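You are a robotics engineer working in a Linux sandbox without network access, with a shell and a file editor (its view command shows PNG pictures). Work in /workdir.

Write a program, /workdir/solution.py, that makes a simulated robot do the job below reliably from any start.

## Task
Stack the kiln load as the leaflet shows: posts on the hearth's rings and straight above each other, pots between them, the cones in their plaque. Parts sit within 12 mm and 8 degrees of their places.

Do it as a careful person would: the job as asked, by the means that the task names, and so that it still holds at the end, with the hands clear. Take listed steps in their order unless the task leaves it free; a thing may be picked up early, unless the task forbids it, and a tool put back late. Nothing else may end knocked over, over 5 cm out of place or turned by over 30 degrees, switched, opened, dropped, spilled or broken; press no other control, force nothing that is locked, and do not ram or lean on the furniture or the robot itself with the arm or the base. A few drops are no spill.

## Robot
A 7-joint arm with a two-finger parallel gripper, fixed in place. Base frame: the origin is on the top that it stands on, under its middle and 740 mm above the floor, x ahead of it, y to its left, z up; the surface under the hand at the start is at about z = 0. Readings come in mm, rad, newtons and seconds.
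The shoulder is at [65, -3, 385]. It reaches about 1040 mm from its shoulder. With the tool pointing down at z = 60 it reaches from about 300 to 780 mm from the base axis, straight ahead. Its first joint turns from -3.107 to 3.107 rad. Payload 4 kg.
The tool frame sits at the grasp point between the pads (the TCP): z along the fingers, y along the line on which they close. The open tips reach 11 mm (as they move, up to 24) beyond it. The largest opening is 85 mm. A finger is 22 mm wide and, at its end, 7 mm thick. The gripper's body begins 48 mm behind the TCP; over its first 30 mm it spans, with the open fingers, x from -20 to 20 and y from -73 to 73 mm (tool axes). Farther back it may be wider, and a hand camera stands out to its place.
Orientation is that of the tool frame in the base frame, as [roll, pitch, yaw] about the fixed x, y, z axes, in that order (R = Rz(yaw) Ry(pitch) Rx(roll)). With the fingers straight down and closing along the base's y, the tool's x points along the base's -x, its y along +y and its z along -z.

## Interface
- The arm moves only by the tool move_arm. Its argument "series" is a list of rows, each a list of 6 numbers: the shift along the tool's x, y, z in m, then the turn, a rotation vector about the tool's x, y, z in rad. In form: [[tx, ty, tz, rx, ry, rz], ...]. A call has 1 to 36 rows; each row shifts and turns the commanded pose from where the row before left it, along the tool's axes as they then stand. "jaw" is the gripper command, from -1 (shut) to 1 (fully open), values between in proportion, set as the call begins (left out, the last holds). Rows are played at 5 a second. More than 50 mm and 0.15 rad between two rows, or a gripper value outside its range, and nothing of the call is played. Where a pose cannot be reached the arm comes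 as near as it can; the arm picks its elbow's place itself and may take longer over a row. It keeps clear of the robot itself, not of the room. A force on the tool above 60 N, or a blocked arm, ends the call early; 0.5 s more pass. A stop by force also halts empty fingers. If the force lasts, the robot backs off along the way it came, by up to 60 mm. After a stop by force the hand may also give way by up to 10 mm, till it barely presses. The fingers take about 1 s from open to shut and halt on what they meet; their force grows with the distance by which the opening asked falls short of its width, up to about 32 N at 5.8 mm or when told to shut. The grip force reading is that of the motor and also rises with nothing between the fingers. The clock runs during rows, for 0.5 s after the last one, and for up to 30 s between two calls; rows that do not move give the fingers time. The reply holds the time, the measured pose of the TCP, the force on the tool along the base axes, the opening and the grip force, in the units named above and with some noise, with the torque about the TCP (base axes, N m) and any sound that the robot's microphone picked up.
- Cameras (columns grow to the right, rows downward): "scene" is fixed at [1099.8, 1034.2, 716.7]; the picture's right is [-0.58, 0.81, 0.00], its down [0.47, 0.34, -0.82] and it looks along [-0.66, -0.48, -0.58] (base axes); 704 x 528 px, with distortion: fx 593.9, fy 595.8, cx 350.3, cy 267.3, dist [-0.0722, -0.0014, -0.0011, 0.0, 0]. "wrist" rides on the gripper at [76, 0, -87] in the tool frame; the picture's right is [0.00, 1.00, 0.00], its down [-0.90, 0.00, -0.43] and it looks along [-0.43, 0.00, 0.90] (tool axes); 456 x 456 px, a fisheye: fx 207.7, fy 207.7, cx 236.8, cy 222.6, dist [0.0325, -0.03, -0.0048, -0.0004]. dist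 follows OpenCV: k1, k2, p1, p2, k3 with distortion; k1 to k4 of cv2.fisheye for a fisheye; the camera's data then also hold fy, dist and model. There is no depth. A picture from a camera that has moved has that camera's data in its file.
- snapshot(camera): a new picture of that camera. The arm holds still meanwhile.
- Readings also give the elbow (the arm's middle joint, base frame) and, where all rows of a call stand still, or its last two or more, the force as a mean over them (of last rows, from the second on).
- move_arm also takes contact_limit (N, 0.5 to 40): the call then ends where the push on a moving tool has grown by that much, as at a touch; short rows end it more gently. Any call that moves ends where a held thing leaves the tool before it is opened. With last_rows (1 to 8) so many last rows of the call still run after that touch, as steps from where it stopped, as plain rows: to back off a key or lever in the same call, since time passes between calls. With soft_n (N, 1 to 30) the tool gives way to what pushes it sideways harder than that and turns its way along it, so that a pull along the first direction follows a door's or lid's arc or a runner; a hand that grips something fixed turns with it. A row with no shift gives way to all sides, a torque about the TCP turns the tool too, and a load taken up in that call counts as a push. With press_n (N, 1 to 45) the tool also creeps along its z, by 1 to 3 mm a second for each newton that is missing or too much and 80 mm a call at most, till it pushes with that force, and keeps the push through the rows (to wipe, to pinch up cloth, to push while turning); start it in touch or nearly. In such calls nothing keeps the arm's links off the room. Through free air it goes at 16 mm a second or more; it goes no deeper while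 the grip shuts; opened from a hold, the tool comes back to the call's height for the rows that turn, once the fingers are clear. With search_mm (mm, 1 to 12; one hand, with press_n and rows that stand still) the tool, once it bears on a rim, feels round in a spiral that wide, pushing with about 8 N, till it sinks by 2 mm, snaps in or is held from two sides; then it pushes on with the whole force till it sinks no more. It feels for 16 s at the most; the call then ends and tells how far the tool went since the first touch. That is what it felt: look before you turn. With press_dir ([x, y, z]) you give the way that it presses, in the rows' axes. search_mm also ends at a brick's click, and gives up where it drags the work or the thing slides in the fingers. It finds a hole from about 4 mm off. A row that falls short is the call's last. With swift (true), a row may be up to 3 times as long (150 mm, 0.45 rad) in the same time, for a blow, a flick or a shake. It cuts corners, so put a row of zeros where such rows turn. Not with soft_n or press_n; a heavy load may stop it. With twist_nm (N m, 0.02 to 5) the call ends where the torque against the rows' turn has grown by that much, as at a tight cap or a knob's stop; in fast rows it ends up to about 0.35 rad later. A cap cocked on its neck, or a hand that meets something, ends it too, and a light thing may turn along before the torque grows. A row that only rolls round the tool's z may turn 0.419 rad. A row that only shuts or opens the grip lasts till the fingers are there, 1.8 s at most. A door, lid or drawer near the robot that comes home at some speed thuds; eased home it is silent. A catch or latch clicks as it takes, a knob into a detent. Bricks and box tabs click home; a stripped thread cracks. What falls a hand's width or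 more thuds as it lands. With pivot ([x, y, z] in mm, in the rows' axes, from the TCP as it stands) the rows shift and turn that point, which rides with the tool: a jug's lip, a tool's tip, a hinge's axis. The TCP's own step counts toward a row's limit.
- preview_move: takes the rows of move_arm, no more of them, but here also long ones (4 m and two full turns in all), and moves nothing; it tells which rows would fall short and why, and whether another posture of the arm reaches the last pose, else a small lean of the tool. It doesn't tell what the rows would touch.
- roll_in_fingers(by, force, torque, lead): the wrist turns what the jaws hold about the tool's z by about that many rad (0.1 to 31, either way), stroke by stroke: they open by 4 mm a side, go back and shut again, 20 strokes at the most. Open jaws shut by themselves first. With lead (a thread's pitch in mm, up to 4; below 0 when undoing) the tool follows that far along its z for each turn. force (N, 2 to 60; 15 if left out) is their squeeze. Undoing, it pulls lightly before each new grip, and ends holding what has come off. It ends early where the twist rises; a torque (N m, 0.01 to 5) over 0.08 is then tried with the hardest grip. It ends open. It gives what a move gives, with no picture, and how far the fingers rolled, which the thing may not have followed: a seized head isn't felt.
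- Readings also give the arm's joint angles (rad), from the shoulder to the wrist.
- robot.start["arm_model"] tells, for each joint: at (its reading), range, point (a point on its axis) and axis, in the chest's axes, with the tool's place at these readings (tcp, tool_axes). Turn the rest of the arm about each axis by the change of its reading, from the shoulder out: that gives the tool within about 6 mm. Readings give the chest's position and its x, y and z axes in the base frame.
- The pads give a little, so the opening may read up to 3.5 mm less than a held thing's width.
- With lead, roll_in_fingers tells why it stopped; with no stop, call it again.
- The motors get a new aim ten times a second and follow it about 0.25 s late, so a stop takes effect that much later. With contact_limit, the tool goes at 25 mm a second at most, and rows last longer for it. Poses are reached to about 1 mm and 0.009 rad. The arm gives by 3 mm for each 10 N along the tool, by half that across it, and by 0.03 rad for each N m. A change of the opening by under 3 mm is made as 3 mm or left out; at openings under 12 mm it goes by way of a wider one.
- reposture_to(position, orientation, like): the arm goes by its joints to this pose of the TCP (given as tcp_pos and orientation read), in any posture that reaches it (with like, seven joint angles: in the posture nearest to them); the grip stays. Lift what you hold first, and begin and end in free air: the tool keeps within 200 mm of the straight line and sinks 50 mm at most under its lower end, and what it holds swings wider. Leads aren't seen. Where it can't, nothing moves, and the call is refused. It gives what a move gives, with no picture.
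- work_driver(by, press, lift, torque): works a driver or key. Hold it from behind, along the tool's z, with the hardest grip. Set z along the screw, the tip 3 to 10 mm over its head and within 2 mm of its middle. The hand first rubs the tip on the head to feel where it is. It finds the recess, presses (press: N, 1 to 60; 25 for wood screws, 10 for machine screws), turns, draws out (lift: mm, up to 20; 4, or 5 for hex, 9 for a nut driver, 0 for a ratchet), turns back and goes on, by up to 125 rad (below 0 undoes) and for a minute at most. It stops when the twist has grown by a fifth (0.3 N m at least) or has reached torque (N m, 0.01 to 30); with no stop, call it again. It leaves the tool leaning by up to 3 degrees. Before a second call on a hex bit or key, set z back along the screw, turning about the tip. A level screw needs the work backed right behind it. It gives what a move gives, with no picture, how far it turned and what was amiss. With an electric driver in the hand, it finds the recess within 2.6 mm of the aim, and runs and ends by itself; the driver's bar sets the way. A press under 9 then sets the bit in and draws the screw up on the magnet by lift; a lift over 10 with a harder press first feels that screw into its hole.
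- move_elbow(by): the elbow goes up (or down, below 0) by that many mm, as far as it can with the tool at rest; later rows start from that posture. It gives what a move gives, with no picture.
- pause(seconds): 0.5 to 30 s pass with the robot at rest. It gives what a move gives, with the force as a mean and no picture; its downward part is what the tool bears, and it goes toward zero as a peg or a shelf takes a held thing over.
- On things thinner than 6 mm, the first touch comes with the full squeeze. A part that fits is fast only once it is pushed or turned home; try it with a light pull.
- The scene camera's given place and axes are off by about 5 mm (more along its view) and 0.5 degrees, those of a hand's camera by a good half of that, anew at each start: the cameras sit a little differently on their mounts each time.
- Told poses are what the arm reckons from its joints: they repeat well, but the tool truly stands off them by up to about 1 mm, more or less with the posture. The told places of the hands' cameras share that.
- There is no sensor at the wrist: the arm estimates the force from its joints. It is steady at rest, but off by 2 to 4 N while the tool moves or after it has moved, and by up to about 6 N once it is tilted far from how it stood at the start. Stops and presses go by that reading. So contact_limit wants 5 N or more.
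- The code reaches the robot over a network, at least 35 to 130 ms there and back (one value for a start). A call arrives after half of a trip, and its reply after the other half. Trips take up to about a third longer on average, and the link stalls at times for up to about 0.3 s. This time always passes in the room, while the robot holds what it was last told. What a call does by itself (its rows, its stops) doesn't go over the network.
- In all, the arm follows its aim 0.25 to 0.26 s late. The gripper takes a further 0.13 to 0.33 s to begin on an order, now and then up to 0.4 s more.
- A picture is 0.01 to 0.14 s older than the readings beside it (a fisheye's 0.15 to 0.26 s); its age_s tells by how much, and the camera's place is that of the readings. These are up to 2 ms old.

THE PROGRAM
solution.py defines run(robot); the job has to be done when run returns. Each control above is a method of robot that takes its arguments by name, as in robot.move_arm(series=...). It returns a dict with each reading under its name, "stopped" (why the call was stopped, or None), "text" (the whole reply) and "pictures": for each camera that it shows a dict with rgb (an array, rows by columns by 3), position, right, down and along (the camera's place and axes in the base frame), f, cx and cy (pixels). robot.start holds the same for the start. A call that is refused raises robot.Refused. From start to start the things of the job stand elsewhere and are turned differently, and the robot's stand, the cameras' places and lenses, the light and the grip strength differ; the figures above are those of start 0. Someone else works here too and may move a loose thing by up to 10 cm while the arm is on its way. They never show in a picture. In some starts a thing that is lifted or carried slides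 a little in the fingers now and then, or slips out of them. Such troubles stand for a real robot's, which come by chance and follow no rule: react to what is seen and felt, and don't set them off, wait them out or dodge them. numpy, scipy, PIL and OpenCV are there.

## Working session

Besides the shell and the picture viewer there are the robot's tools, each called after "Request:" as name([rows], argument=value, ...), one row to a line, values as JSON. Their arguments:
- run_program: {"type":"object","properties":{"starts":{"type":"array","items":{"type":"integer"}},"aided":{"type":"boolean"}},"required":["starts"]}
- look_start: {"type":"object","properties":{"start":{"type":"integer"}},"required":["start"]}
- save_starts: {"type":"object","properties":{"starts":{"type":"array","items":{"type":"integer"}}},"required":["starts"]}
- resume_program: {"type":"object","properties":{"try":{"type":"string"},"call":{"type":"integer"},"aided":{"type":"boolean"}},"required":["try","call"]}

Start 0 reads:
clock: 0.0
tcp_pos: [272.8, 369.9, 366.9]
orientation: [3.141, 0.0, -3.141]
ft_force: [0.0, 0.0, 0.0]
moment: [0.0, 0.0, 0.0]
gripper_width: 85.2
grip_force: 0.0
joint angles: [0.998, 0.321, -0.065, 1.602, 0.023, 1.22, 2.075]
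elbow: [136.1, 108.1, 783.9]
chest position: [0.1, 0.1, 384.8]
chest axes: [[1.0, 0.0, 0.0], [0.0, 1.0, 0.0], [0.0, 0.0, 1.0]]
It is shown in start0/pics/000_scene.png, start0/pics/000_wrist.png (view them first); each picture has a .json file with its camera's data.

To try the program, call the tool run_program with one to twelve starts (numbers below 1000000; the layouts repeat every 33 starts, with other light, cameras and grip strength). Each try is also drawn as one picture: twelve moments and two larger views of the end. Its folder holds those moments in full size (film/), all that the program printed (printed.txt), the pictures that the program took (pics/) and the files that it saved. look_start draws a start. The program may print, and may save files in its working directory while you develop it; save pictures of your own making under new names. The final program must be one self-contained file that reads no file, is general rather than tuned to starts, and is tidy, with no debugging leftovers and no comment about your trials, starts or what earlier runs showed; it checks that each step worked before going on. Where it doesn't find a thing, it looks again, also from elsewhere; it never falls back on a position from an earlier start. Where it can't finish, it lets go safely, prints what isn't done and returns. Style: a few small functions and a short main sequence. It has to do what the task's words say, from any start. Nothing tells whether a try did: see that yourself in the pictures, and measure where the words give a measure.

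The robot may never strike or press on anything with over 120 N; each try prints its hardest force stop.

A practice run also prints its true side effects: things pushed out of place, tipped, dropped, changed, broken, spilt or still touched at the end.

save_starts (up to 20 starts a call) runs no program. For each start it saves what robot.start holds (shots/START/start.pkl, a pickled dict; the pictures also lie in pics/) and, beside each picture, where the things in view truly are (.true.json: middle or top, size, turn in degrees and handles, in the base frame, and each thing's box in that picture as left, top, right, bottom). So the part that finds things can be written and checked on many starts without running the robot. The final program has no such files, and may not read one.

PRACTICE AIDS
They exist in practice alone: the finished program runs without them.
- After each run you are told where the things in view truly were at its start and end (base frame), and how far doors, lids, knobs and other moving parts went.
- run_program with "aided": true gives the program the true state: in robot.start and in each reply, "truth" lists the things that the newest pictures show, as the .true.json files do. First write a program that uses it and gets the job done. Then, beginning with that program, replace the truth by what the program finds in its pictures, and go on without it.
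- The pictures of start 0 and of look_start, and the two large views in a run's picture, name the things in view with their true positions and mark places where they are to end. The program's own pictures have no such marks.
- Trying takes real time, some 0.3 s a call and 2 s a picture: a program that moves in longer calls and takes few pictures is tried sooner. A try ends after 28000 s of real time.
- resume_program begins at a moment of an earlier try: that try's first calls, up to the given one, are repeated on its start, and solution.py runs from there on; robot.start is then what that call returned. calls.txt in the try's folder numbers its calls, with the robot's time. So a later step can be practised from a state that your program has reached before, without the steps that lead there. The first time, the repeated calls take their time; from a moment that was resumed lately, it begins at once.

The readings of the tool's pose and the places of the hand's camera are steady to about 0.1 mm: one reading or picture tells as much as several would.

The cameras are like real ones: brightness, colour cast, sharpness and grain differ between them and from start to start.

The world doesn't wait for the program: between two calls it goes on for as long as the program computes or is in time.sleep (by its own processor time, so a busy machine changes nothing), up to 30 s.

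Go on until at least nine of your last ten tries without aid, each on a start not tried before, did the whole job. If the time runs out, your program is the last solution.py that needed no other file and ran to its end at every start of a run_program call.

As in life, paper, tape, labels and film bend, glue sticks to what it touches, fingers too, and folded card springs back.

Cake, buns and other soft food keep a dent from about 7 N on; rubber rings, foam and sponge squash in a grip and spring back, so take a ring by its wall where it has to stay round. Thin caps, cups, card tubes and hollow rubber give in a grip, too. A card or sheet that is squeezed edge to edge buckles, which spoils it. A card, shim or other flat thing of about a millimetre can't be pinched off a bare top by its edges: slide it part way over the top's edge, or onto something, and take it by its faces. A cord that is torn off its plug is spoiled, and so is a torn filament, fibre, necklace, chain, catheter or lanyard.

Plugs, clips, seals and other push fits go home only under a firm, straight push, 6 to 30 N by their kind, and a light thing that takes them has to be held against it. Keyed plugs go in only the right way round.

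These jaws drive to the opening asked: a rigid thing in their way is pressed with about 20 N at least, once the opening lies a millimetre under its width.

```bash
cd /workdir; ls -laR . | head -50; cat start0/pics/*.json; nproc; free -g; python3 -c "import cv2, scipy, numpy; print(cv2.__version__, scipy.__version__, numpy.__version__)"; pip list 2>/dev/null
```

```text
.:
total 16
drwxr-xr-x  4 agent agent 4096 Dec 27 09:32 .
drwxr-xr-x 22 root  root  4096 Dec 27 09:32 ..
drwxr-xr-x  2 agent agent 4096 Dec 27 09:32 pics
drwxr-xr-x  3 agent agent 4096 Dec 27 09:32 start0

./pics:
total 8
drwxr-xr-x 2 agent agent 4096 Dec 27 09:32 .
drwxr-xr-x 4 agent agent 4096 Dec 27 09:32 ..

./start0:
total 12
drwxr-xr-x 3 agent agent 4096 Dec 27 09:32 .
drwxr-xr-x 4 agent agent 4096 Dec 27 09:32 ..
drwxr-xr-x 2 agent agent 4096 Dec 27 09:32 pics

./start0/pics:
total 808
drwxr-xr-x 2 agent agent   4096 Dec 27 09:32 .
drwxr-xr-x 3 agent agent   4096 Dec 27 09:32 ..
-rw-r--r-- 1 agent agent    274 Jan  1  1970 000_scene.json
-rw-r--r-- 1 agent agent 537981 Jan  1  1970 000_scene.png
-rw-r--r-- 1 agent agent    270 Jan  1  1970 000_wrist.json
-rw-r--r-- 1 agent agent 267179 Jan  1  1970 000_wrist.png
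{"position": [1099.8, 1034.2, 716.7], "right": [-0.5846, 0.8113, 0.0], "down": [0.4698, 0.3385, -0.8153], "along": [-0.6614, -0.4766, -0.5791], "f": 593.9, "cx": 350.3, "cy": 267.3, "fy": 595.8, "dist": [-0.0722, -0.0014, -0.0011, 0.0, 0], "model": "radial", "age_s": 0.062}{"position": [195.8, 369.9, 453.6], "right": [-0.0003, 1.0, -0.0011], "down": [0.9032, 0.0007, 0.4292], "along": [0.4292, -0.0008, -0.9032], "f": 207.7, "cx": 236.8, "cy": 222.6, "fy": 207.7, "dist": [0.0325, -0.03, -0.0048, -0.0004], "model": "fisheye", "age_s": 0.205}2
               total        used        free      shared  buff/cache   available
Mem:               3           0           3           0           0           3
Swap:              0           0           0
4.12.0 1.16.1 2.3.5
```

View /workdir/start0/pics/000_scene.png

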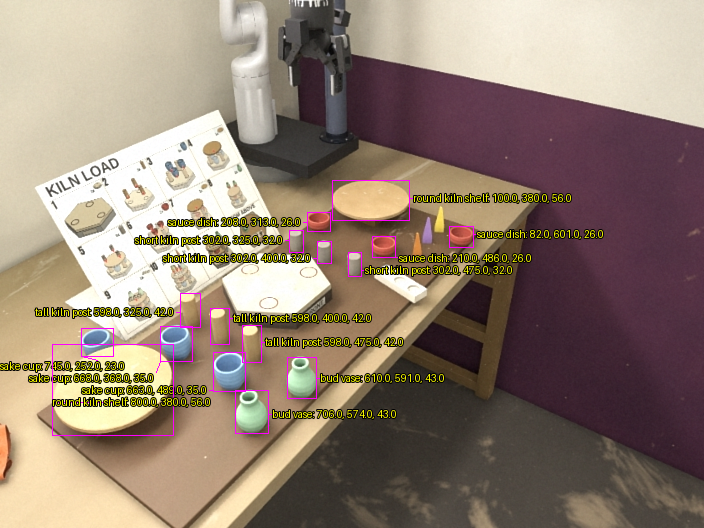

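View /workdir/start0/pics/000_wrist.png

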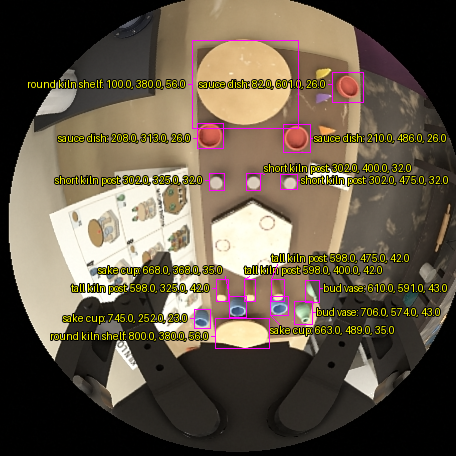

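Request:
save_starts(starts=[0,1,2,3,4,5,6,7,8,9,10,11,12,13,14,15,16,17,18,19])

```text
shots/0: start.pkl, pics/000_scene.true.json, pics/000_wrist.true.json
start 1: the simulator could not run this start; take another
shots/2: start.pkl, pics/000_scene.true.json, pics/000_wrist.true.json
shots/3: start.pkl, pics/000_scene.true.json, pics/000_wrist.true.json
shots/4: start.pkl, pics/000_scene.true.json, pics/000_wrist.true.json
shots/5: start.pkl, pics/000_scene.true.json, pics/000_wrist.true.json
shots/6: start.pkl, pics/000_scene.true.json, pics/000_wrist.true.json
shots/7: start.pkl, pics/000_scene.true.json, pics/000_wrist.true.json
shots/8: start.pkl, pics/000_scene.true.json, pics/000_wrist.true.json
shots/9: start.pkl, pics/000_scene.true.json, pics/000_wrist.true.json
shots/10: start.pkl, pics/000_scene.true.json, pics/000_wrist.true.json
shots/11: start.pkl, pics/000_scene.true.json, pics/000_wrist.true.json
shots/12: start.pkl, pics/000_scene.true.json, pics/000_wrist.true.json
shots/13: start.pkl, pics/000_scene.true.json, pics/000_wrist.true.json
shots/14: start.pkl, pics/000_scene.true.json, pics/000_wrist.true.json
shots/15: start.pkl, pics/000_scene.true.json, pics/000_wrist.true.json
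shots/16: start.pkl, pics/000_scene.true.json, pics/000_wrist.true.json
shots/17: start.pkl, pics/000_scene.true.json, pics/000_wrist.true.json
shots/18: start.pkl, pics/000_scene.true.json, pics/000_wrist.true.json
shots/19: start.pkl, pics/000_scene.true.json, pics/000_wrist.true.json
```

```bash
cd /workdir; ls -R shots/0; cat shots/0/pics/000_scene.true.json; echo; cat shots/0/pics/000_wrist.true.json; echo; python3 -c "
import pickle
d=pickle.load(open('shots/0/start.pkl','rb'))
for k,v in d.items():
    if k=='pictures':
        for c,p in v.items():
            print(c,{a:(b if a!='rgb' else b.shape) for a,b in p.items()})
    else: print(k,v)
"
```

```text
shots/0:
pics
start.pkl

shots/0/pics:
000_scene.json
000_scene.png
000_scene.true.json
000_wrist.json
000_wrist.png
000_wrist.true.json
{"time_s": 0.0, "things": [{"name": "tall kiln post", "centre": [598.0, 325.0, 42.0], "size": [26.0, 26.0, 60.0], "yaw": -180.0, "tilt": 0, "foot_top_z": [12.0, 72.0], "box": [180, 293, 200, 327]}, {"name": "sake cup", "centre": [745.0, 252.0, 23.0], "size": [48.0, 48.0, 46.0], "yaw": -97.0, "tilt": 0, "foot_top_z": [0.0, 46.0], "box": [81, 328, 113, 356]}, {"name": "tall kiln post", "centre": [598.0, 400.0, 42.0], "size": [26.0, 26.0, 60.0], "yaw": -180.0, "tilt": 0, "foot_top_z": [12.0, 72.0], "box": [210, 308, 229, 344]}, {"name": "sake cup", "centre": [668.0, 368.0, 35.0], "size": [48.0, 48.0, 46.0], "yaw": -172.0, "tilt": 0, "foot_top_z": [12.0, 58.0], "box": [160, 326, 192, 361]}, {"name": "tall kiln post", "centre": [598.0, 475.0, 42.0], "size": [26.0, 26.0, 60.0], "yaw": -180.0, "tilt": 0, "foot_top_z": [12.0, 72.0], "box": [242, 325, 261, 362]}, {"name": "sake cup", "centre": [663.0, 489.0, 35.0], "size": [48.0, 48.0, 46.0], "yaw": -180.0, "tilt": 0, "foot_top_z": [12.0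, 58.0], "box": [213, 352, 245, 391]}, {"name": "round kiln shelf", "centre": [800.0, 380.0, 56.0], "size": [175.0, 175.0, 8.0], "yaw": -180.0, "tilt": 0, "foot_top_z": [52.0, 60.0], "box": [52, 344, 173, 435]}, {"name": "short kiln post", "centre": [302.0, 325.0, 32.0], "size": [26.0, 26.0, 40.0], "yaw": 180.0, "tilt": 0, "foot_top_z": [12.0, 52.0], "box": [289, 230, 303, 252]}, {"name": "sauce dish", "centre": [208.0, 313.0, 26.0], "size": [50.0, 50.0, 28.0], "yaw": -96.0, "tilt": 0, "foot_top_z": [12.0, 40.0], "box": [307, 212, 330, 231]}, {"name": "short kiln post", "centre": [302.0, 400.0, 32.0], "size": [26.0, 26.0, 40.0], "yaw": 180.0, "tilt": 0, "foot_top_z": [12.0, 52.0], "box": [317, 241, 331, 263]}, {"name": "sauce dish", "centre": [210.0, 486.0, 26.0], "size": [50.0, 50.0, 28.0], "yaw": -26.0, "tilt": 0, "foot_top_z": [12.0, 40.0], "box": [372, 236, 395, 257]}, {"name": "short kiln post", "centre": [302.0, 475.0, 32.0], "size": [26.0, 26.0, 40.0], "yaw": -180.0, "tilt": 0, "foot_top_z": [12.0, 52.0], "box": [348, 252, 361, 276]}, {"name": "sauce dish", "centre": [82.0, 601.0, 26.0], "size": [50.0, 50.0, 28.0], "yaw": 149.0, "tilt": 0, "foot_top_z": [12.0, 40.0], "box": [449, 226, 473, 247]}, {"name": "round kiln shelf", "centre": [100.0, 380.0, 56.0], "size": [175.0, 175.0, 8.0], "yaw": -180.0, "tilt": 0, "foot_top_z": [52.0, 60.0], "box": [332, 180, 409, 220]}, {"name": "bud vase", "centre": [706.0, 574.0, 43.0], "size": [44.0, 44.0, 62.0], "yaw": -104.0, "tilt": 0, "foot_top_z": [12.0, 74.0], "box": [235, 390, 268, 433]}, {"name": "bud vase", "centre": [610.0, 591.0, 43.0], "size": [44.0, 44.0, 62.0], "yaw": 169.0, "tilt": 0, "foot_top_z": [12.0, 74.0], "box": [287, 357, 316, 398]}]}
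{"time_s": 0.0, "things": [{"name": "tall kiln post", "centre": [598.0, 325.0, 42.0], "size": [26.0, 26.0, 60.0], "yaw": -180.0, "tilt": 0, "foot_top_z": [12.0, 72.0], "box": [216, 279, 228, 301]}, {"name": "sake cup", "centre": [745.0, 252.0, 23.0], "size": [48.0, 48.0, 46.0], "yaw": -97.0, "tilt": 0, "foot_top_z": [0.0, 46.0], "box": [194, 309, 210, 328]}, {"name": "tall kiln post", "centre": [598.0, 400.0, 42.0], "size": [26.0, 26.0, 60.0], "yaw": -180.0, "tilt": 0, "foot_top_z": [12.0, 72.0], "box": [244, 279, 255, 301]}, {"name": "sake cup", "centre": [668.0, 368.0, 35.0], "size": [48.0, 48.0, 46.0], "yaw": -172.0, "tilt": 0, "foot_top_z": [12.0, 58.0], "box": [229, 296, 246, 317]}, {"name": "tall kiln post", "centre": [598.0, 475.0, 42.0], "size": [26.0, 26.0, 60.0], "yaw": -180.0, "tilt": 0, "foot_top_z": [12.0, 72.0], "box": [271, 279, 284, 301]}, {"name": "sake cup", "centre": [663.0, 489.0, 35.0], "size": [48.0, 48.0, 46.0], "yaw": -180.0, "tilt": 0, "foot_top_z": [12.0, 58.0], "box": [270, 296, 288, 315]}, {"name": "round kiln shelf", "centre": [800.0, 380.0, 56.0], "size": [175.0, 175.0, 8.0], "yaw": -180.0, "tilt": 0, "foot_top_z": [52.0, 60.0], "box": [215, 318, 269, 348]}, {"name": "short kiln post", "centre": [302.0, 325.0, 32.0], "size": [26.0, 26.0, 40.0], "yaw": 180.0, "tilt": 0, "foot_top_z": [12.0, 52.0], "box": [209, 173, 224, 190]}, {"name": "sauce dish", "centre": [208.0, 313.0, 26.0], "size": [50.0, 50.0, 28.0], "yaw": -96.0, "tilt": 0, "foot_top_z": [12.0, 40.0], "box": [197, 123, 223, 148]}, {"name": "short kiln post", "centre": [302.0, 400.0, 32.0], "size": [26.0, 26.0, 40.0], "yaw": 180.0, "tilt": 0, "foot_top_z": [12.0, 52.0], "box": [246, 173, 260, 190]}, {"name": "sauce dish", "centre": [210.0, 486.0, 26.0], "size": [50.0, 50.0, 28.0], "yaw":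 -26.0, "tilt": 0, "foot_top_z": [12.0, 40.0], "box": [283, 124, 310, 152]}, {"name": "short kiln post", "centre": [302.0, 475.0, 32.0], "size": [26.0, 26.0, 40.0], "yaw": -180.0, "tilt": 0, "foot_top_z": [12.0, 52.0], "box": [280, 174, 297, 189]}, {"name": "sauce dish", "centre": [82.0, 601.0, 26.0], "size": [50.0, 50.0, 28.0], "yaw": 149.0, "tilt": 0, "foot_top_z": [12.0, 40.0], "box": [332, 72, 363, 102]}, {"name": "round kiln shelf", "centre": [100.0, 380.0, 56.0], "size": [175.0, 175.0, 8.0], "yaw": -180.0, "tilt": 0, "foot_top_z": [52.0, 60.0], "box": [192, 40, 298, 128]}, {"name": "bud vase", "centre": [706.0, 574.0, 43.0], "size": [44.0, 44.0, 62.0], "yaw": -104.0, "tilt": 0, "foot_top_z": [12.0, 74.0], "box": [294, 301, 312, 324]}, {"name": "bud vase", "centre": [610.0, 591.0, 43.0], "size": [44.0, 44.0, 62.0], "yaw": 169.0, "tilt": 0, "foot_top_z": [12.0, 74.0], "box": [305, 280, 319, 302]}]}
stopped None
text clock: 0.0
tcp_pos: [272.8, 369.9, 366.9]
orientation: [3.141, 0.0, -3.141]
ft_force: [0.0, 0.0, 0.0]
moment: [0.0, 0.0, 0.0]
gripper_width: 85.2
grip_force: 0.0
joint angles: [0.998, 0.321, -0.065, 1.602, 0.023, 1.22, 2.075]
elbow: [136.1, 108.1, 783.9]
chest position: [0.1, 0.1, 384.8]
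chest axes: [[1.0, 0.0, 0.0], [0.0, 1.0, 0.0], [0.0, 0.0, 1.0]]
clock 0.0
tcp_pos [272.8, 369.9, 366.9]
orientation [3.141, 0.0, -3.141]
ft_force [0.0, 0.0, 0.0]
moment [0.0, 0.0, 0.0]
gripper_width 85.2
grip_force 0.0
joint angles [0.998, 0.321, -0.065, 1.602, 0.023, 1.22, 2.075]
elbow [136.1, 108.1, 783.9]
chest position [0.1, 0.1, 384.8]
chest axes [[1.0, 0.0, 0.0], [0.0, 1.0, 0.0], [0.0, 0.0, 1.0]]
scene {'position': array([1099.8, 1034.2,  716.7]), 'right': array([-0.5846,  0.8113,  0.    ]), 'down': array([ 0.4698,  0.3385, -0.8153]), 'along': array([-0.6614, -0.4766, -0.5791]), 'f': 593.9, 'cx': 350.3, 'cy': 267.3, 'fy': 595.8, 'dist': array([-0.0722, -0.0014, -0.0011,  0.    ,  0.    ]), 'model': 'radial', 'age_s': 0.062, 'rgb': (528, 704, 3)}
wrist {'position': array([195.8, 369.9, 453.6]), 'right': array([-3.0e-04,  1.0e+00, -1.1e-03]), 'down': array([9.032e-01, 7.000e-04, 4.292e-01]), 'along': array([ 4.292e-01, -8.000e-04, -9.032e-01]), 'f': 207.7, 'cx': 236.8, 'cy': 222.6, 'fy': 207.7, 'dist': array([ 0.0325, -0.03  , -0.0048, -0.0004]), 'model': 'fisheye', 'age_s': 0.205, 'rgb': (456, 456, 3)}
arm_model {'at': [0.9978, 0.32062, -0.06493, 1.60169, 0.02199, 1.22033, 2.07467], 'range': [[-3.05433, 3.05433], [-2.19911, 2.19911], [-3.05433, 3.05433], [0.03491, 2.53073], [-3.05433, 3.05433], [-2.04204, 2.04204], [-3.05433, 3.05433]], 'point': [[60.0, 0.0, -128.3], [64.5, -2.9, 0.0], [105.8, 49.3, 199.7], [136.2, 108.2, 399.5], [225.2, 282.7, 328.0], [273.0, 369.9, 291.6], [272.9, 369.9, 124.1]], 'axis': [[0.0, 0.0, 1.0], [-0.8403, 0.5422, 0.0], [-0.1709, -0.2648, -0.949], [-0.8719, 0.4893, 0.0205], [-0.4534, -0.8224, 0.3437], [-0.8758, 0.4828, -0.0002], [0.0001, 0.0005, 1.0]], 'slides': [False, False, False, False, False, False, False], 'tcp': [272.9, 369.8, -17.9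], 'tool_axes': [[-1.0, -0.0001, 0.0001], [-0.0001, 1.0, -0.0005], [-0.0001, -0.0005, -1.0]]}
```

```bash
cd /workdir; mkdir -p tmp; cat > tmp/mont.py <<'E'
import pickle,sys,cv2,numpy as np,glob,os
def load(s): return pickle.load(open(f'shots/{s}/start.pkl','rb'))
ss=[int(x) for x in sys.argv[2:]]
ims=[]
for s in ss:
    d=load(s); im=d['pictures']['scene']['rgb'][:,:,::-1].copy()
    cv2.putText(im,str(s),(5,25),0,1,(0,0,255),2); ims.append(im)
while len(ims)%2: ims.append(ims[0]*0)
rows=[np.hstack(ims[i:i+2]) for i in range(0,len(ims),2)]
cv2.imwrite(sys.argv[1],np.vstack(rows))
E
python3 tmp/mont.py tmp/m1.png 0 2 3 4 5 6;python3 tmp/mont.py tmp/m2.png 7 8 9 10 11 12; python3 tmp/mont.py tmp/m3.png 13 14 15 16 17 18
python3 - <<'E'
import json,pickle,glob
for s in range(20):
    try: d=pickle.load(open(f'shots/{s}/start.pkl','rb'))
    except: continue
    print(s,d['tcp_pos'],d['orientation'],d['pictures']['scene']['position'],d['pictures']['scene']['rgb'].shape,d['pictures']['wrist']['rgb'].shape, d['chest position'])
E
```

```text
0 [272.8, 369.9, 366.9] [3.141, 0.0, -3.141] [1099.8 1034.2  716.7] (528, 704, 3) (456, 456, 3) [0.1, 0.1, 384.8]
2 [288.1, 358.4, 352.8] [-3.141, 0.0, 3.142] [ 771.2  715.4 1098. ] (528, 704, 3) (456, 456, 3) [-0.1, 0.1, 384.9]
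3 [-3.0, 459.7, 331.7] [3.142, 0.0, -3.141] [ 475.3  677.1 1138.1] (528, 704, 3) (456, 456, 3) [-0.0, -0.1, 385.0]
4 [70.2, 511.5, 316.1] [-3.142, 0.0, -3.141] [ 651.5  672.9 1107.7] (528, 704, 3) (456, 456, 3) [-0.0, -0.0, 384.7]
5 [525.0, 141.3, 276.7] [3.141, 0.002, -3.141] [905.9 872.2 883.2] (528, 704, 3) (456, 456, 3) [0.1, -0.0, 384.7]
6 [508.1, 123.1, 268.9] [3.141, 0.0, 3.142] [828.  981.2 903.9] (528, 704, 3) (456, 456, 3) [0.0, 0.0, 384.8]
7 [107.7, 496.8, 350.4] [3.142, 0.0, -3.141] [ 463.7  668.4 1118.9] (528, 704, 3) (456, 456, 3) [-0.1, -0.0, 384.7]
8 [486.3, 242.5, 356.0] [-3.142, 0.0, -3.142] [ 329.6  812.5 1110.3] (528, 704, 3) (456, 456, 3) [-0.1, -0.1, 384.7]
9 [207.6, 410.9, 364.9] [3.14, 0.0, 3.141] [ 666.7  698.7 1083.6] (528, 704, 3) (456, 456, 3) [-0.1, 0.0, 384.7]
10 [113.8, 445.2, 296.8] [3.142, 0.0, -3.14] [ 394.   766.2 1145.6] (528, 704, 3) (456, 456, 3) [0.1, -0.1, 384.8]
11 [217.4, 476.4, 341.1] [3.141, 0.0, -3.14] [ 486.2  828.  1109.6] (528, 704, 3) (456, 456, 3) [-0.1, 0.1, 384.9]
12 [222.9, 416.8, 314.5] [-3.141, 0.0, -3.141] [ 559.9  693.2 1147.2] (528, 704, 3) (456, 456, 3) [0.1, -0.1, 384.8]
13 [385.2, 279.0, 317.1] [3.141, 0.0, -3.141] [ 440.2  784.4 1068.3] (528, 704, 3) (456, 456, 3) [0.1, 0.1, 384.8]
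14 [342.1, 360.3, 265.7] [3.141, 0.0, -3.142] [  93.   635.2 1069.6] (528, 704, 3) (456, 456, 3) [0.0, 0.1, 384.9]
15 [446.3, -205.6, 369.8] [-3.14, 0.002, 3.141] [ 823.4  202.9 1090.5] (528, 704, 3) (456, 456, 3) [-0.2, -0.1, 385.0]
16 [-18.8, 459.6, 355.2] [-3.141, 0.0, 3.141] [ 322.5  742.4 1134.7] (528, 704, 3) (456, 456, 3) [0.1, 0.2, 384.9]
17 [111.4, 429.6, 292.4] [3.141, 0.0, -3.141] [ 475.7  721.9 1145.6] (528, 704, 3) (456, 456, 3) [0.0, -0.1, 384.7]
18 [289.1, 460.0, 296.0] [3.141, 0.0, 3.141] [ 747.1  717.9 1102.8] (528, 704, 3) (456, 456, 3) [0.1, -0.0, 384.9]
19 [192.9, 478.3, 319.1] [3.139, 0.0, -3.142] [ 708.4  794.8 1092.7] (528, 704, 3) (456, 456, 3) [0.0, -0.0, 384.8]
```

View /workdir/tmp/m1.png

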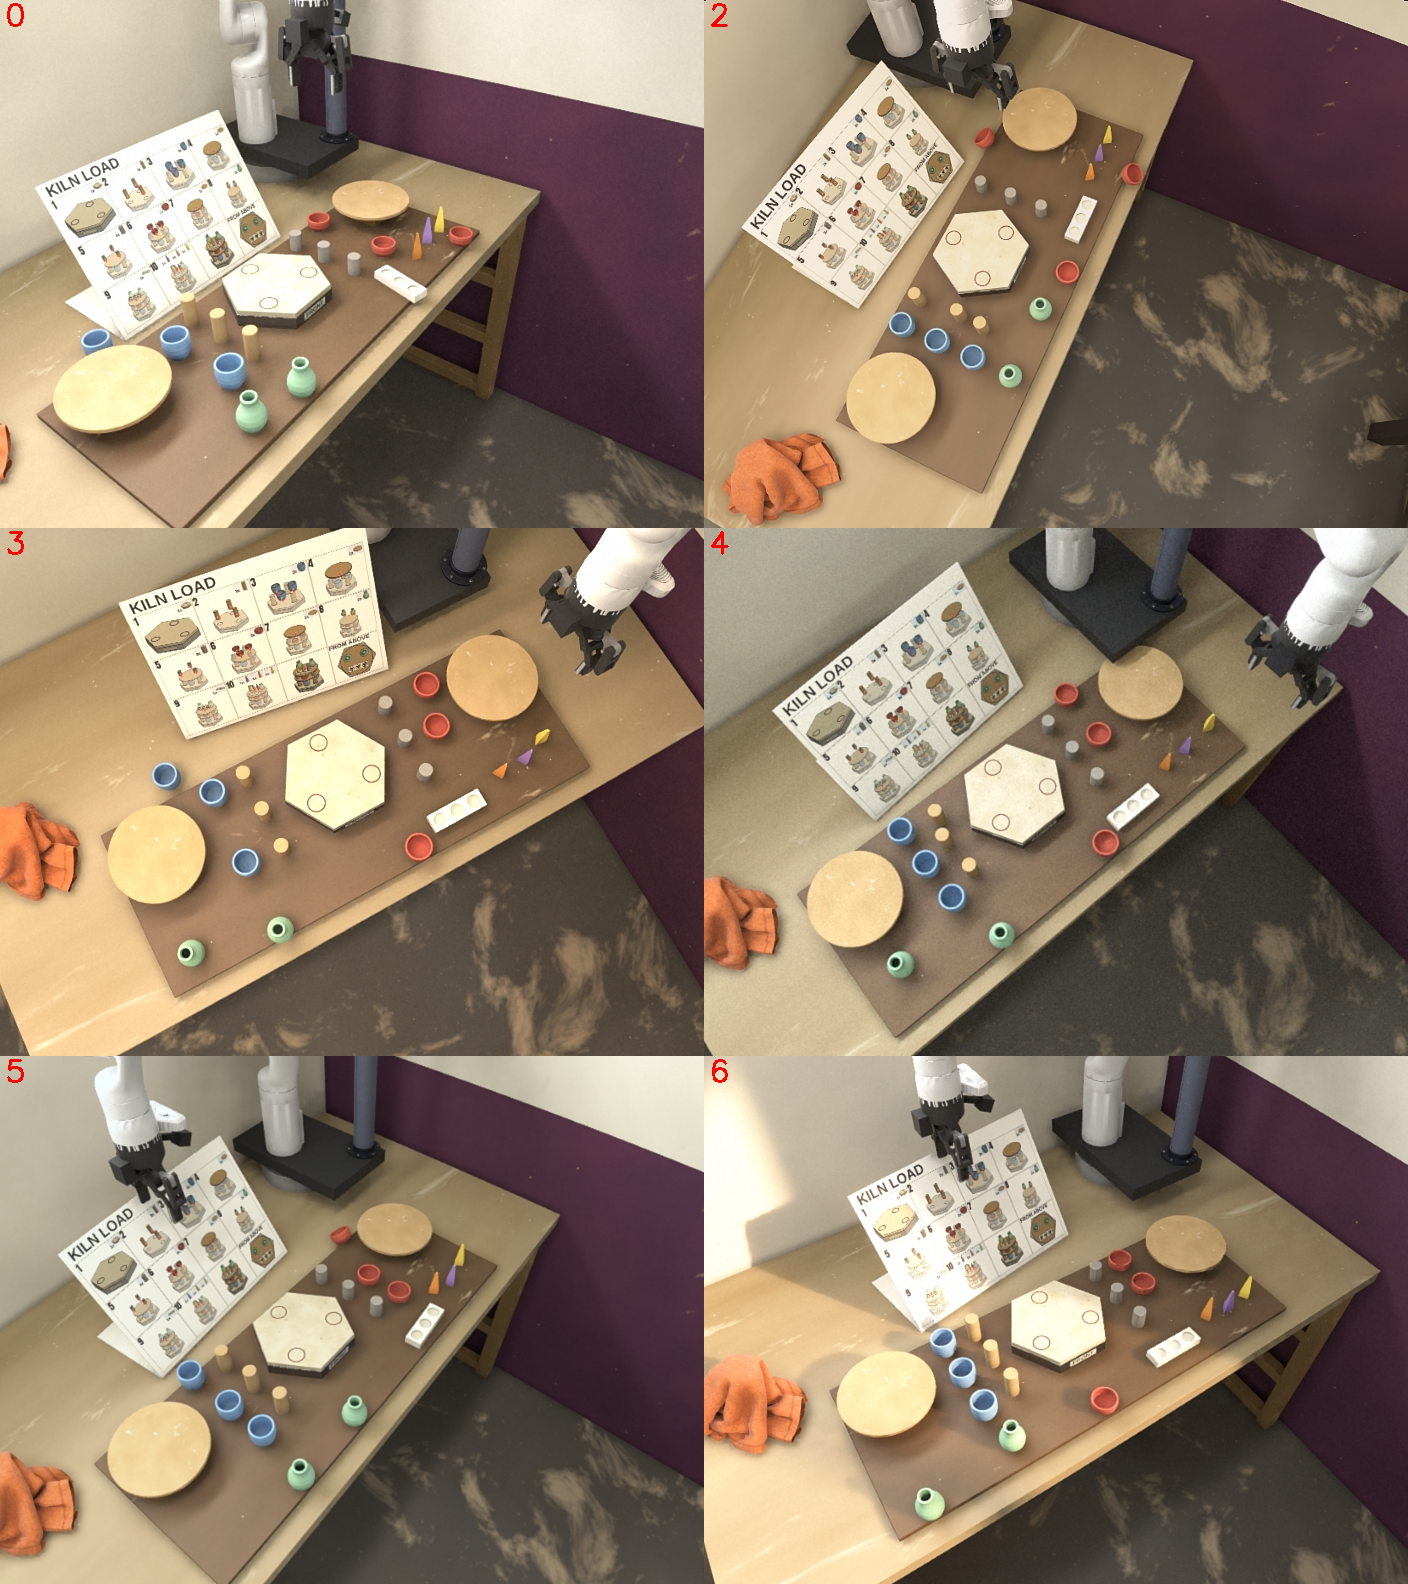

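View /workdir/tmp/m2.png

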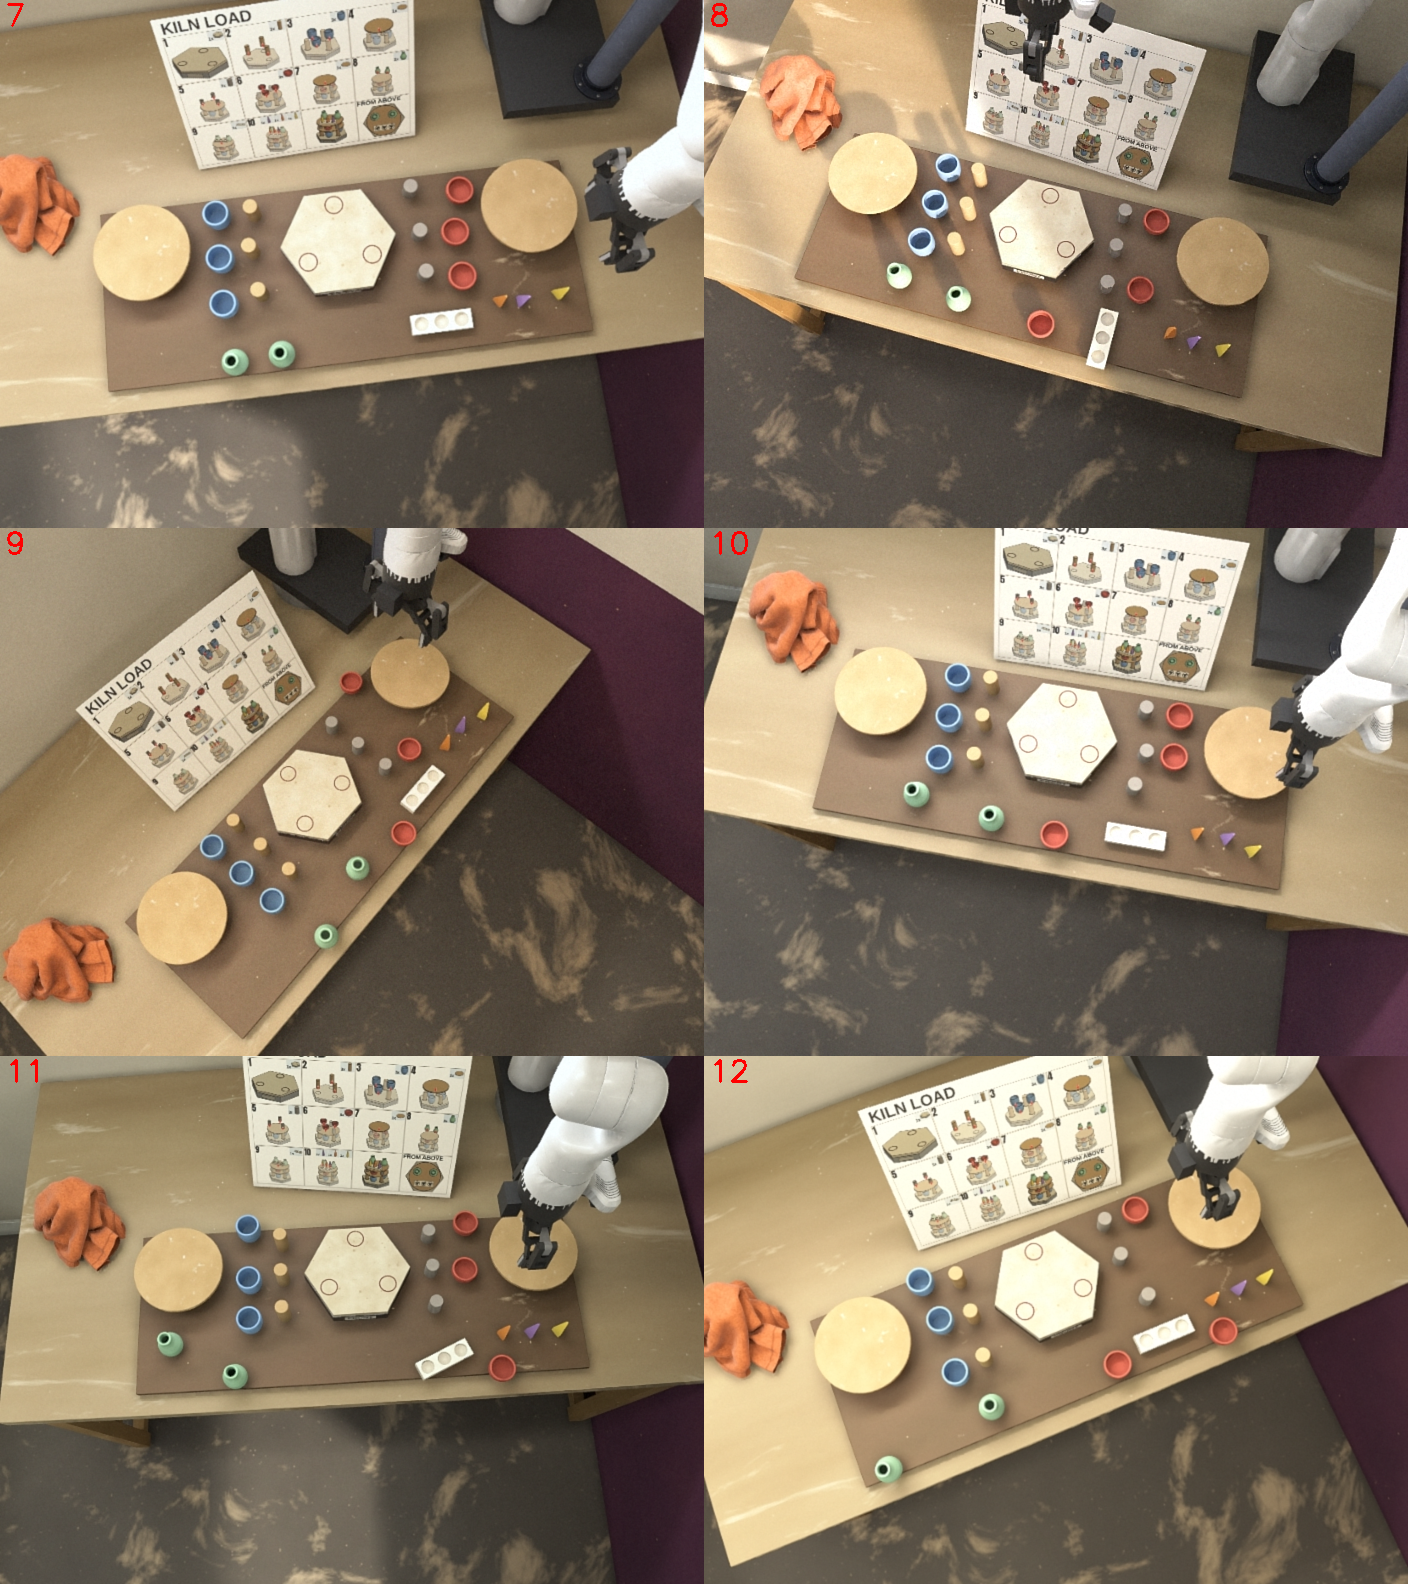

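View /workdir/tmp/m3.png

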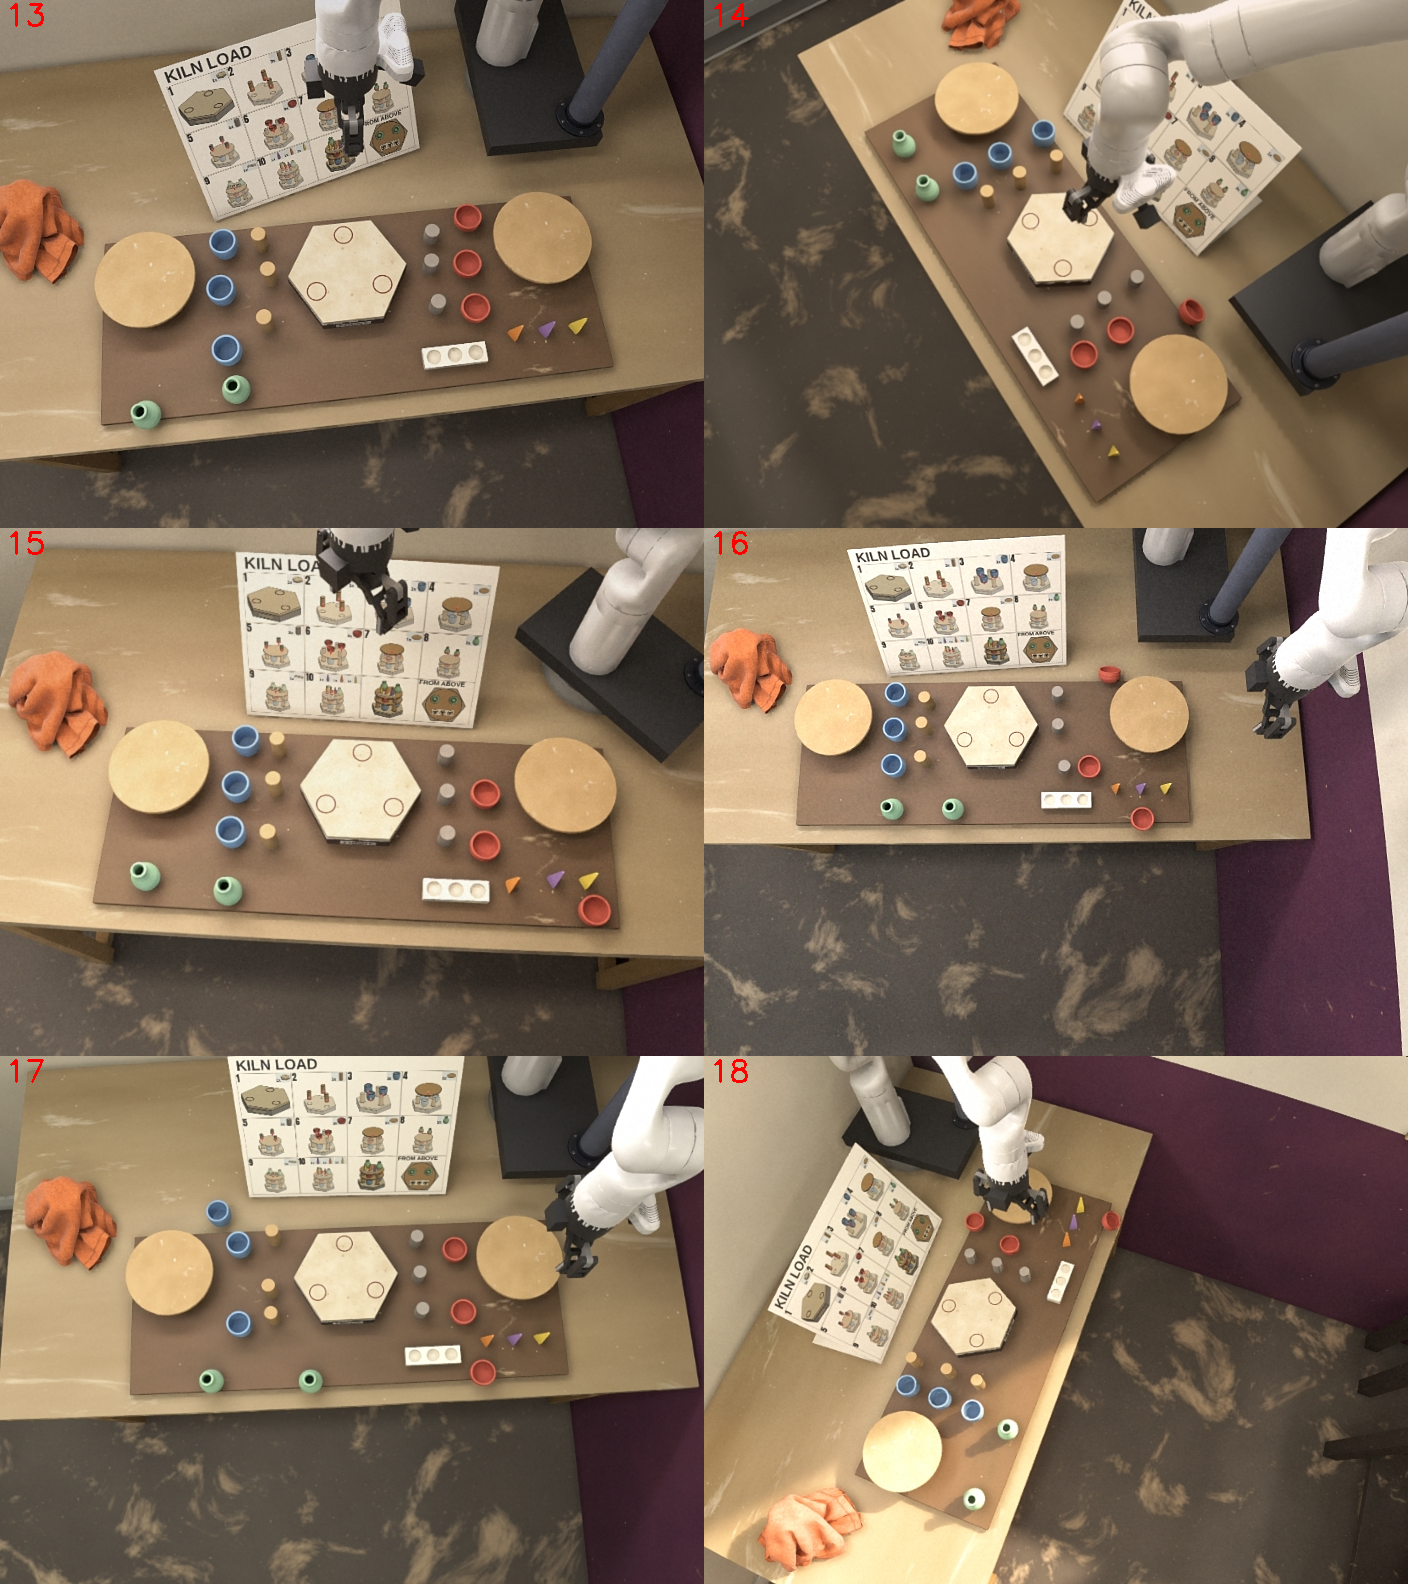

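```bash
cd /workdir; python3 - <<'E'
import json,pickle,glob
for s in range(20):
    try: a=json.load(open(f'shots/{s}/pics/000_scene.true.json'))['things']
    except: continue
    print(s, [k for k in json.load(open(f'shots/{s}/pics/000_scene.true.json'))])
    by={}
    for t in a: by.setdefault(t['name'],[]).append((*[int(x) for x in t['centre']],int(t['yaw'])) if 'centre' in t else t)
    for k,v in by.items(): print('   ',k,v)
E
```

```text
0 ['time_s', 'things']
    tall kiln post [(598, 325, 42, -180), (598, 400, 42, -180), (598, 475, 42, -180)]
    sake cup [(745, 252, 23, -97), (668, 368, 35, -172), (663, 489, 35, -180)]
    round kiln shelf [(800, 380, 56, -180), (100, 380, 56, -180)]
    short kiln post [(302, 325, 32, 180), (302, 400, 32, 180), (302, 475, 32, -180)]
    sauce dish [(208, 313, 26, -96), (210, 486, 26, -26), (82, 601, 26, 149)]
    bud vase [(706, 574, 43, -104), (610, 591, 43, 169)]
2 ['time_s', 'things']
    tall kiln post [(598, 325, 42, -180), (593, 420, 42, -91), (598, 475, 42, -180)]
    sake cup [(663, 325, 35, 180), (663, 407, 35, -180), (663, 489, 35, -180)]
    round kiln shelf [(800, 380, 56, -180), (100, 380, 56, -180)]
    short kiln post [(302, 325, 32, 180), (302, 400, 32, 180), (302, 475, 32, -180)]
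    sauce dish [(183, 274, 21, -105), (417, 589, 26, -157), (132, 628, 20, 109)]
    bud vase [(514, 570, 43, -67), (665, 572, 43, -116)]
3 ['time_s', 'things']
    tall kiln post [(498, 325, 42, -180), (498, 400, 42, -180), (498, 475, 42, -180)]
    sake cup [(563, 325, 35, 180), (567, 468, 35, -13), (628, 250, 23, 175)]
    round kiln shelf [(700, 380, 56, -180), (0, 380, 56, -180)]
    short kiln post [(202, 325, 32, 180), (202, 400, 32, 180), (202, 475, 32, -180)]
    sauce dish [(111, 326, 26, 93), (137, 407, 26, -180), (282, 590, 26, -83)]
    bud vase [(569, 600, 43, -134), (725, 561, 43, -36)]
4 ['time_s', 'things']
    tall kiln post [(591, 242, 42, 73), (608, 289, 42, 164), (604, 366, 42, -178)]
    sake cup [(663, 225, 35, -180), (663, 307, 35, -180), (663, 389, 35, -180)]
    round kiln shelf [(800, 280, 56, -180), (100, 280, 56, -180)]
    short kiln post [(302, 225, 32, 180), (302, 300, 32, 180), (302, 375, 32, -180)]
    sauce dish [(228, 194, 26, 81), (237, 307, 26, -180), (378, 487, 26, 94)]
    bud vase [(635, 497, 43, 140), (806, 423, 43, -52)]
5 ['time_s', 'things']
    tall kiln post [(598, 325, 42, -180), (598, 400, 42, -180), (598, 475, 42, -180)]
    sake cup [(663, 302, 35, -114), (663, 407, 35, 180), (663, 489, 35, 180)]
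    round kiln shelf [(800, 380, 56, -180), (100, 380, 56, -180)]
    short kiln post [(302, 325, 32, 180), (302, 400, 32, 180), (302, 475, 32, 180)]
    sauce dish [(167, 273, 20, -8), (237, 407, 26, -180), (237, 489, 26, -180)]
    bud vase [(681, 595, 43, 82), (531, 593, 43, -49)]
6 ['time_s', 'things']
    tall kiln post [(598, 325, 42, -180), (598, 400, 42, -180), (598, 475, 42, -180)]
    sake cup [(663, 325, 35, 180), (663, 407, 35, -180), (663, 489, 35, -180)]
    round kiln shelf [(800, 380, 56, -180), (100, 380, 56, -180)]
    short kiln post [(302, 325, 32, 180), (302, 400, 32, 180), (302, 475, 32, -180)]
    sauce dish [(237, 325, 26, -180), (237, 407, 26, -180), (474, 593, 26, 145)]
    bud vase [(651, 567, 43, -166), (823, 599, 43, 9)]
7 ['time_s', 'things']
    tall kiln post [(598, 325, 42, -180), (607, 395, 42, -150), (598, 475, 42, -180)]
    sake cup [(663, 325, 35, 180), (663, 407, 35, -180), (663, 489, 35, -180)]
    round kiln shelf [(800, 380, 56, -180), (100, 380, 56, -180)]
    short kiln post [(307, 316, 32, 133), (302, 400, 32, 180), (302, 475, 32, -180)]
    sauce dish [(216, 330, 26, 53), (237, 407, 26, -180), (237, 489, 26, -180)]
    bud vase [(572, 587, 43, -34), (655, 591, 43, -163)]
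8 ['time_s', 'things']
    tall kiln post [(598, 325, 42, -180), (598, 400, 42, -180), (598, 475, 42, -180)]
    sake cup [(663, 325, 35, 180), (663, 407, 35, -180), (663, 489, 35, -180)]
    round kiln shelf [(800, 380, 56, -180), (100, 380, 56, -180)]
    short kiln post [(302, 325, 32, 180), (302, 400, 32, 180), (302, 475, 32, -180)]
    sauce dish [(237, 325, 26, -180), (238, 469, 26, -68), (402, 581, 26, 22)]
    bud vase [(685, 562, 43, -81), (563, 575, 43, -9)]
9 ['time_s', 'things']
    tall kiln post [(598, 325, 42, -180), (598, 400, 42, -180), (598, 475, 42, -180)]
    sake cup [(663, 325, 35, 180), (663, 407, 35, -180), (663, 489, 35, -180)]
    round kiln shelf [(800, 380, 56, -180), (100, 380, 56, -180)]
    short kiln post [(302, 325, 32, 180), (302, 400, 32, 180), (302, 475, 32, -180)]
    sauce dish [(193, 287, 26, -83), (390, 596, 26, 107), (237, 489, 26, -180)]
    bud vase [(505, 571, 43, -13), (645, 611, 43, 38)]
10 ['time_s', 'things']
    tall kiln post [(598, 325, 42, -180), (598, 400, 42, -180), (598, 475, 42, -180)]
    sake cup [(663, 325, 35, 180), (663, 407, 35, -180), (663, 489, 35, -180)]
    round kiln shelf [(800, 380, 56, -180), (100, 380, 56, -180)]
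    short kiln post [(302, 325, 32, 180), (290, 409, 32, -1), (302, 475, 32, -180)]
    sauce dish [(237, 325, 26, -180), (237, 407, 26, -180), (431, 589, 26, -112)]
    bud vase [(549, 579, 43, -54), (694, 559, 43, -4)]
11 ['time_s', 'things']
    tall kiln post [(598, 325, 42, -180), (598, 400, 42, -180), (598, 475, 42, -180)]
    sake cup [(664, 295, 35, 171), (663, 407, 35, -180), (663, 489, 35, -180)]
    round kiln shelf [(800, 380, 56, -180), (100, 380, 56, -180)]
    short kiln post [(302, 325, 32, 180), (302, 400, 32, 180), (302, 475, 32, 180)]
    sauce dish [(223, 305, 26, -84), (237, 407, 26, -180), (189, 610, 26, -7)]
    bud vase [(693, 595, 43, 88), (818, 525, 43, -55)]
12 ['time_s', 'things']
    tall kiln post [(598, 325, 42, -180), (598, 400, 42, -180), (606, 483, 42, 143)]
    sake cup [(665, 306, 35, 127), (656, 389, 35, 67), (663, 489, 35, -180)]
    round kiln shelf [(800, 380, 56, -180), (100, 380, 56, -180)]
    short kiln post [(302, 325, 32, 180), (302, 400, 32, 180), (287, 490, 32, -130)]
    sauce dish [(237, 325, 26, -180), (184, 604, 26, -160), (389, 585, 26, -36)]
    bud vase [(627, 569, 43, -66), (835, 602, 43, 2)]
13 ['time_s', 'things']
    tall kiln post [(548, 325, 42, -180), (536, 391, 42, -62), (548, 475, 42, -180)]
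    sake cup [(613, 325, 35, 180), (621, 411, 35, -102), (616, 518, 35, -87)]
    round kiln shelf [(750, 380, 56, -180), (50, 380, 56, -180)]
    short kiln post [(242, 344, 32, 97), (252, 400, 32, 180), (252, 475, 32, 180)]
    sauce dish [(170, 318, 26, 42), (187, 407, 26, -180), (187, 489, 26, -180)]
    bud vase [(606, 583, 43, 164), (756, 609, 43, -95)]
14 ['time_s', 'things']
    tall kiln post [(539, 319, 42, 6), (548, 400, 42, -180), (548, 475, 42, -180)]
    sake cup [(609, 305, 35, 89), (613, 407, 35, 180), (613, 489, 35, -180)]
    round kiln shelf [(750, 380, 56, -180), (50, 380, 56, -180)]
    short kiln post [(252, 325, 32, 180), (252, 400, 32, 180), (242, 468, 32, 102)]
    sauce dish [(142, 273, 20, -81), (187, 407, 26, -180), (187, 489, 26, -180)]
    bud vase [(634, 568, 43, -65), (748, 560, 43, 159)]
15 ['time_s', 'things']
    tall kiln post [(582, -264, 42, 135), (635, -210, 42, 135), (702, -144, 42, -96)]
    sake cup [(618, -309, 35, 17), (686, -251, 35, 135), (744, -193, 35, 135)]
    round kiln shelf [(764, -367, 56, 135), (269, 127, 56, 135)]
    short kiln post [(373, -54, 32, 135), (426, -1, 32, 135), (479, 52, 32, 135)]
    sauce dish [(374, 43, 26, 12), (389, 306, 26, 135), (443, 108, 26, 135)]
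    bud vase [(810, -121, 43, 37), (897, -232, 43, 42)]
16 ['time_s', 'things']
    tall kiln post [(594, 342, 42, -134), (598, 400, 42, 180), (598, 475, 42, 180)]
    sake cup [(663, 325, 35, 180), (663, 407, 35, 180), (663, 489, 35, 180)]
    round kiln shelf [(800, 380, 56, 180), (100, 380, 56, 180)]
    short kiln post [(302, 325, 32, 180), (302, 400, 32, 180), (289, 494, 32, 33)]
    sauce dish [(181, 274, 21, -174), (234, 493, 26, -1), (121, 609, 26, 2)]
    bud vase [(665, 583, 43, -120), (532, 584, 43, 12)]
17 ['time_s', 'things']
    tall kiln post [(593, 308, 42, -59), (602, 420, 42, 118), (598, 475, 42, -180)]
    sake cup [(663, 325, 35, -180), (707, 250, 23, -104), (663, 489, 35, -180)]
    round kiln shelf [(800, 380, 56, -180), (100, 380, 56, -180)]
    short kiln post [(302, 325, 32, 180), (302, 400, 32, 180), (302, 475, 32, -180)]
    sauce dish [(225, 351, 26, 115), (219, 482, 26, 106), (191, 605, 26, 97)]
    bud vase [(528, 606, 43, -64), (721, 597, 43, -54)]
18 ['time_s', 'things']
    tall kiln post [(602, 313, 42, 65), (598, 400, 42, -180), (598, 475, 42, -180)]
    sake cup [(663, 325, 35, -180), (663, 407, 35, -180), (663, 489, 35, -180)]
    round kiln shelf [(800, 380, 56, -180), (100, 380, 56, -180)]
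    short kiln post [(302, 325, 32, 180), (302, 400, 32, 180), (302, 475, 32, -180)]
    sauce dish [(205, 294, 26, -81), (237, 407, 26, -180), (74, 629, 20, 55)]
    bud vase [(838, 565, 43, -33), (673, 578, 43, -172)]
19 ['time_s', 'things']
    tall kiln post [(598, 325, 42, -180), (598, 400, 42, -180), (598, 475, 42, -180)]
    sake cup [(663, 325, 35, 180), (663, 407, 35, -180), (661, 514, 35, 24)]
    round kiln shelf [(800, 380, 56, -180), (100, 380, 56, -180)]
    short kiln post [(302, 325, 32, 180), (302, 400, 32, 180), (302, 475, 32, -180)]
    sauce dish [(237, 325, 26, -180), (235, 448, 26, 152), (108, 613, 26, 13)]
    bud vase [(738, 567, 43, 2), (667, 599, 43, -139)]
```

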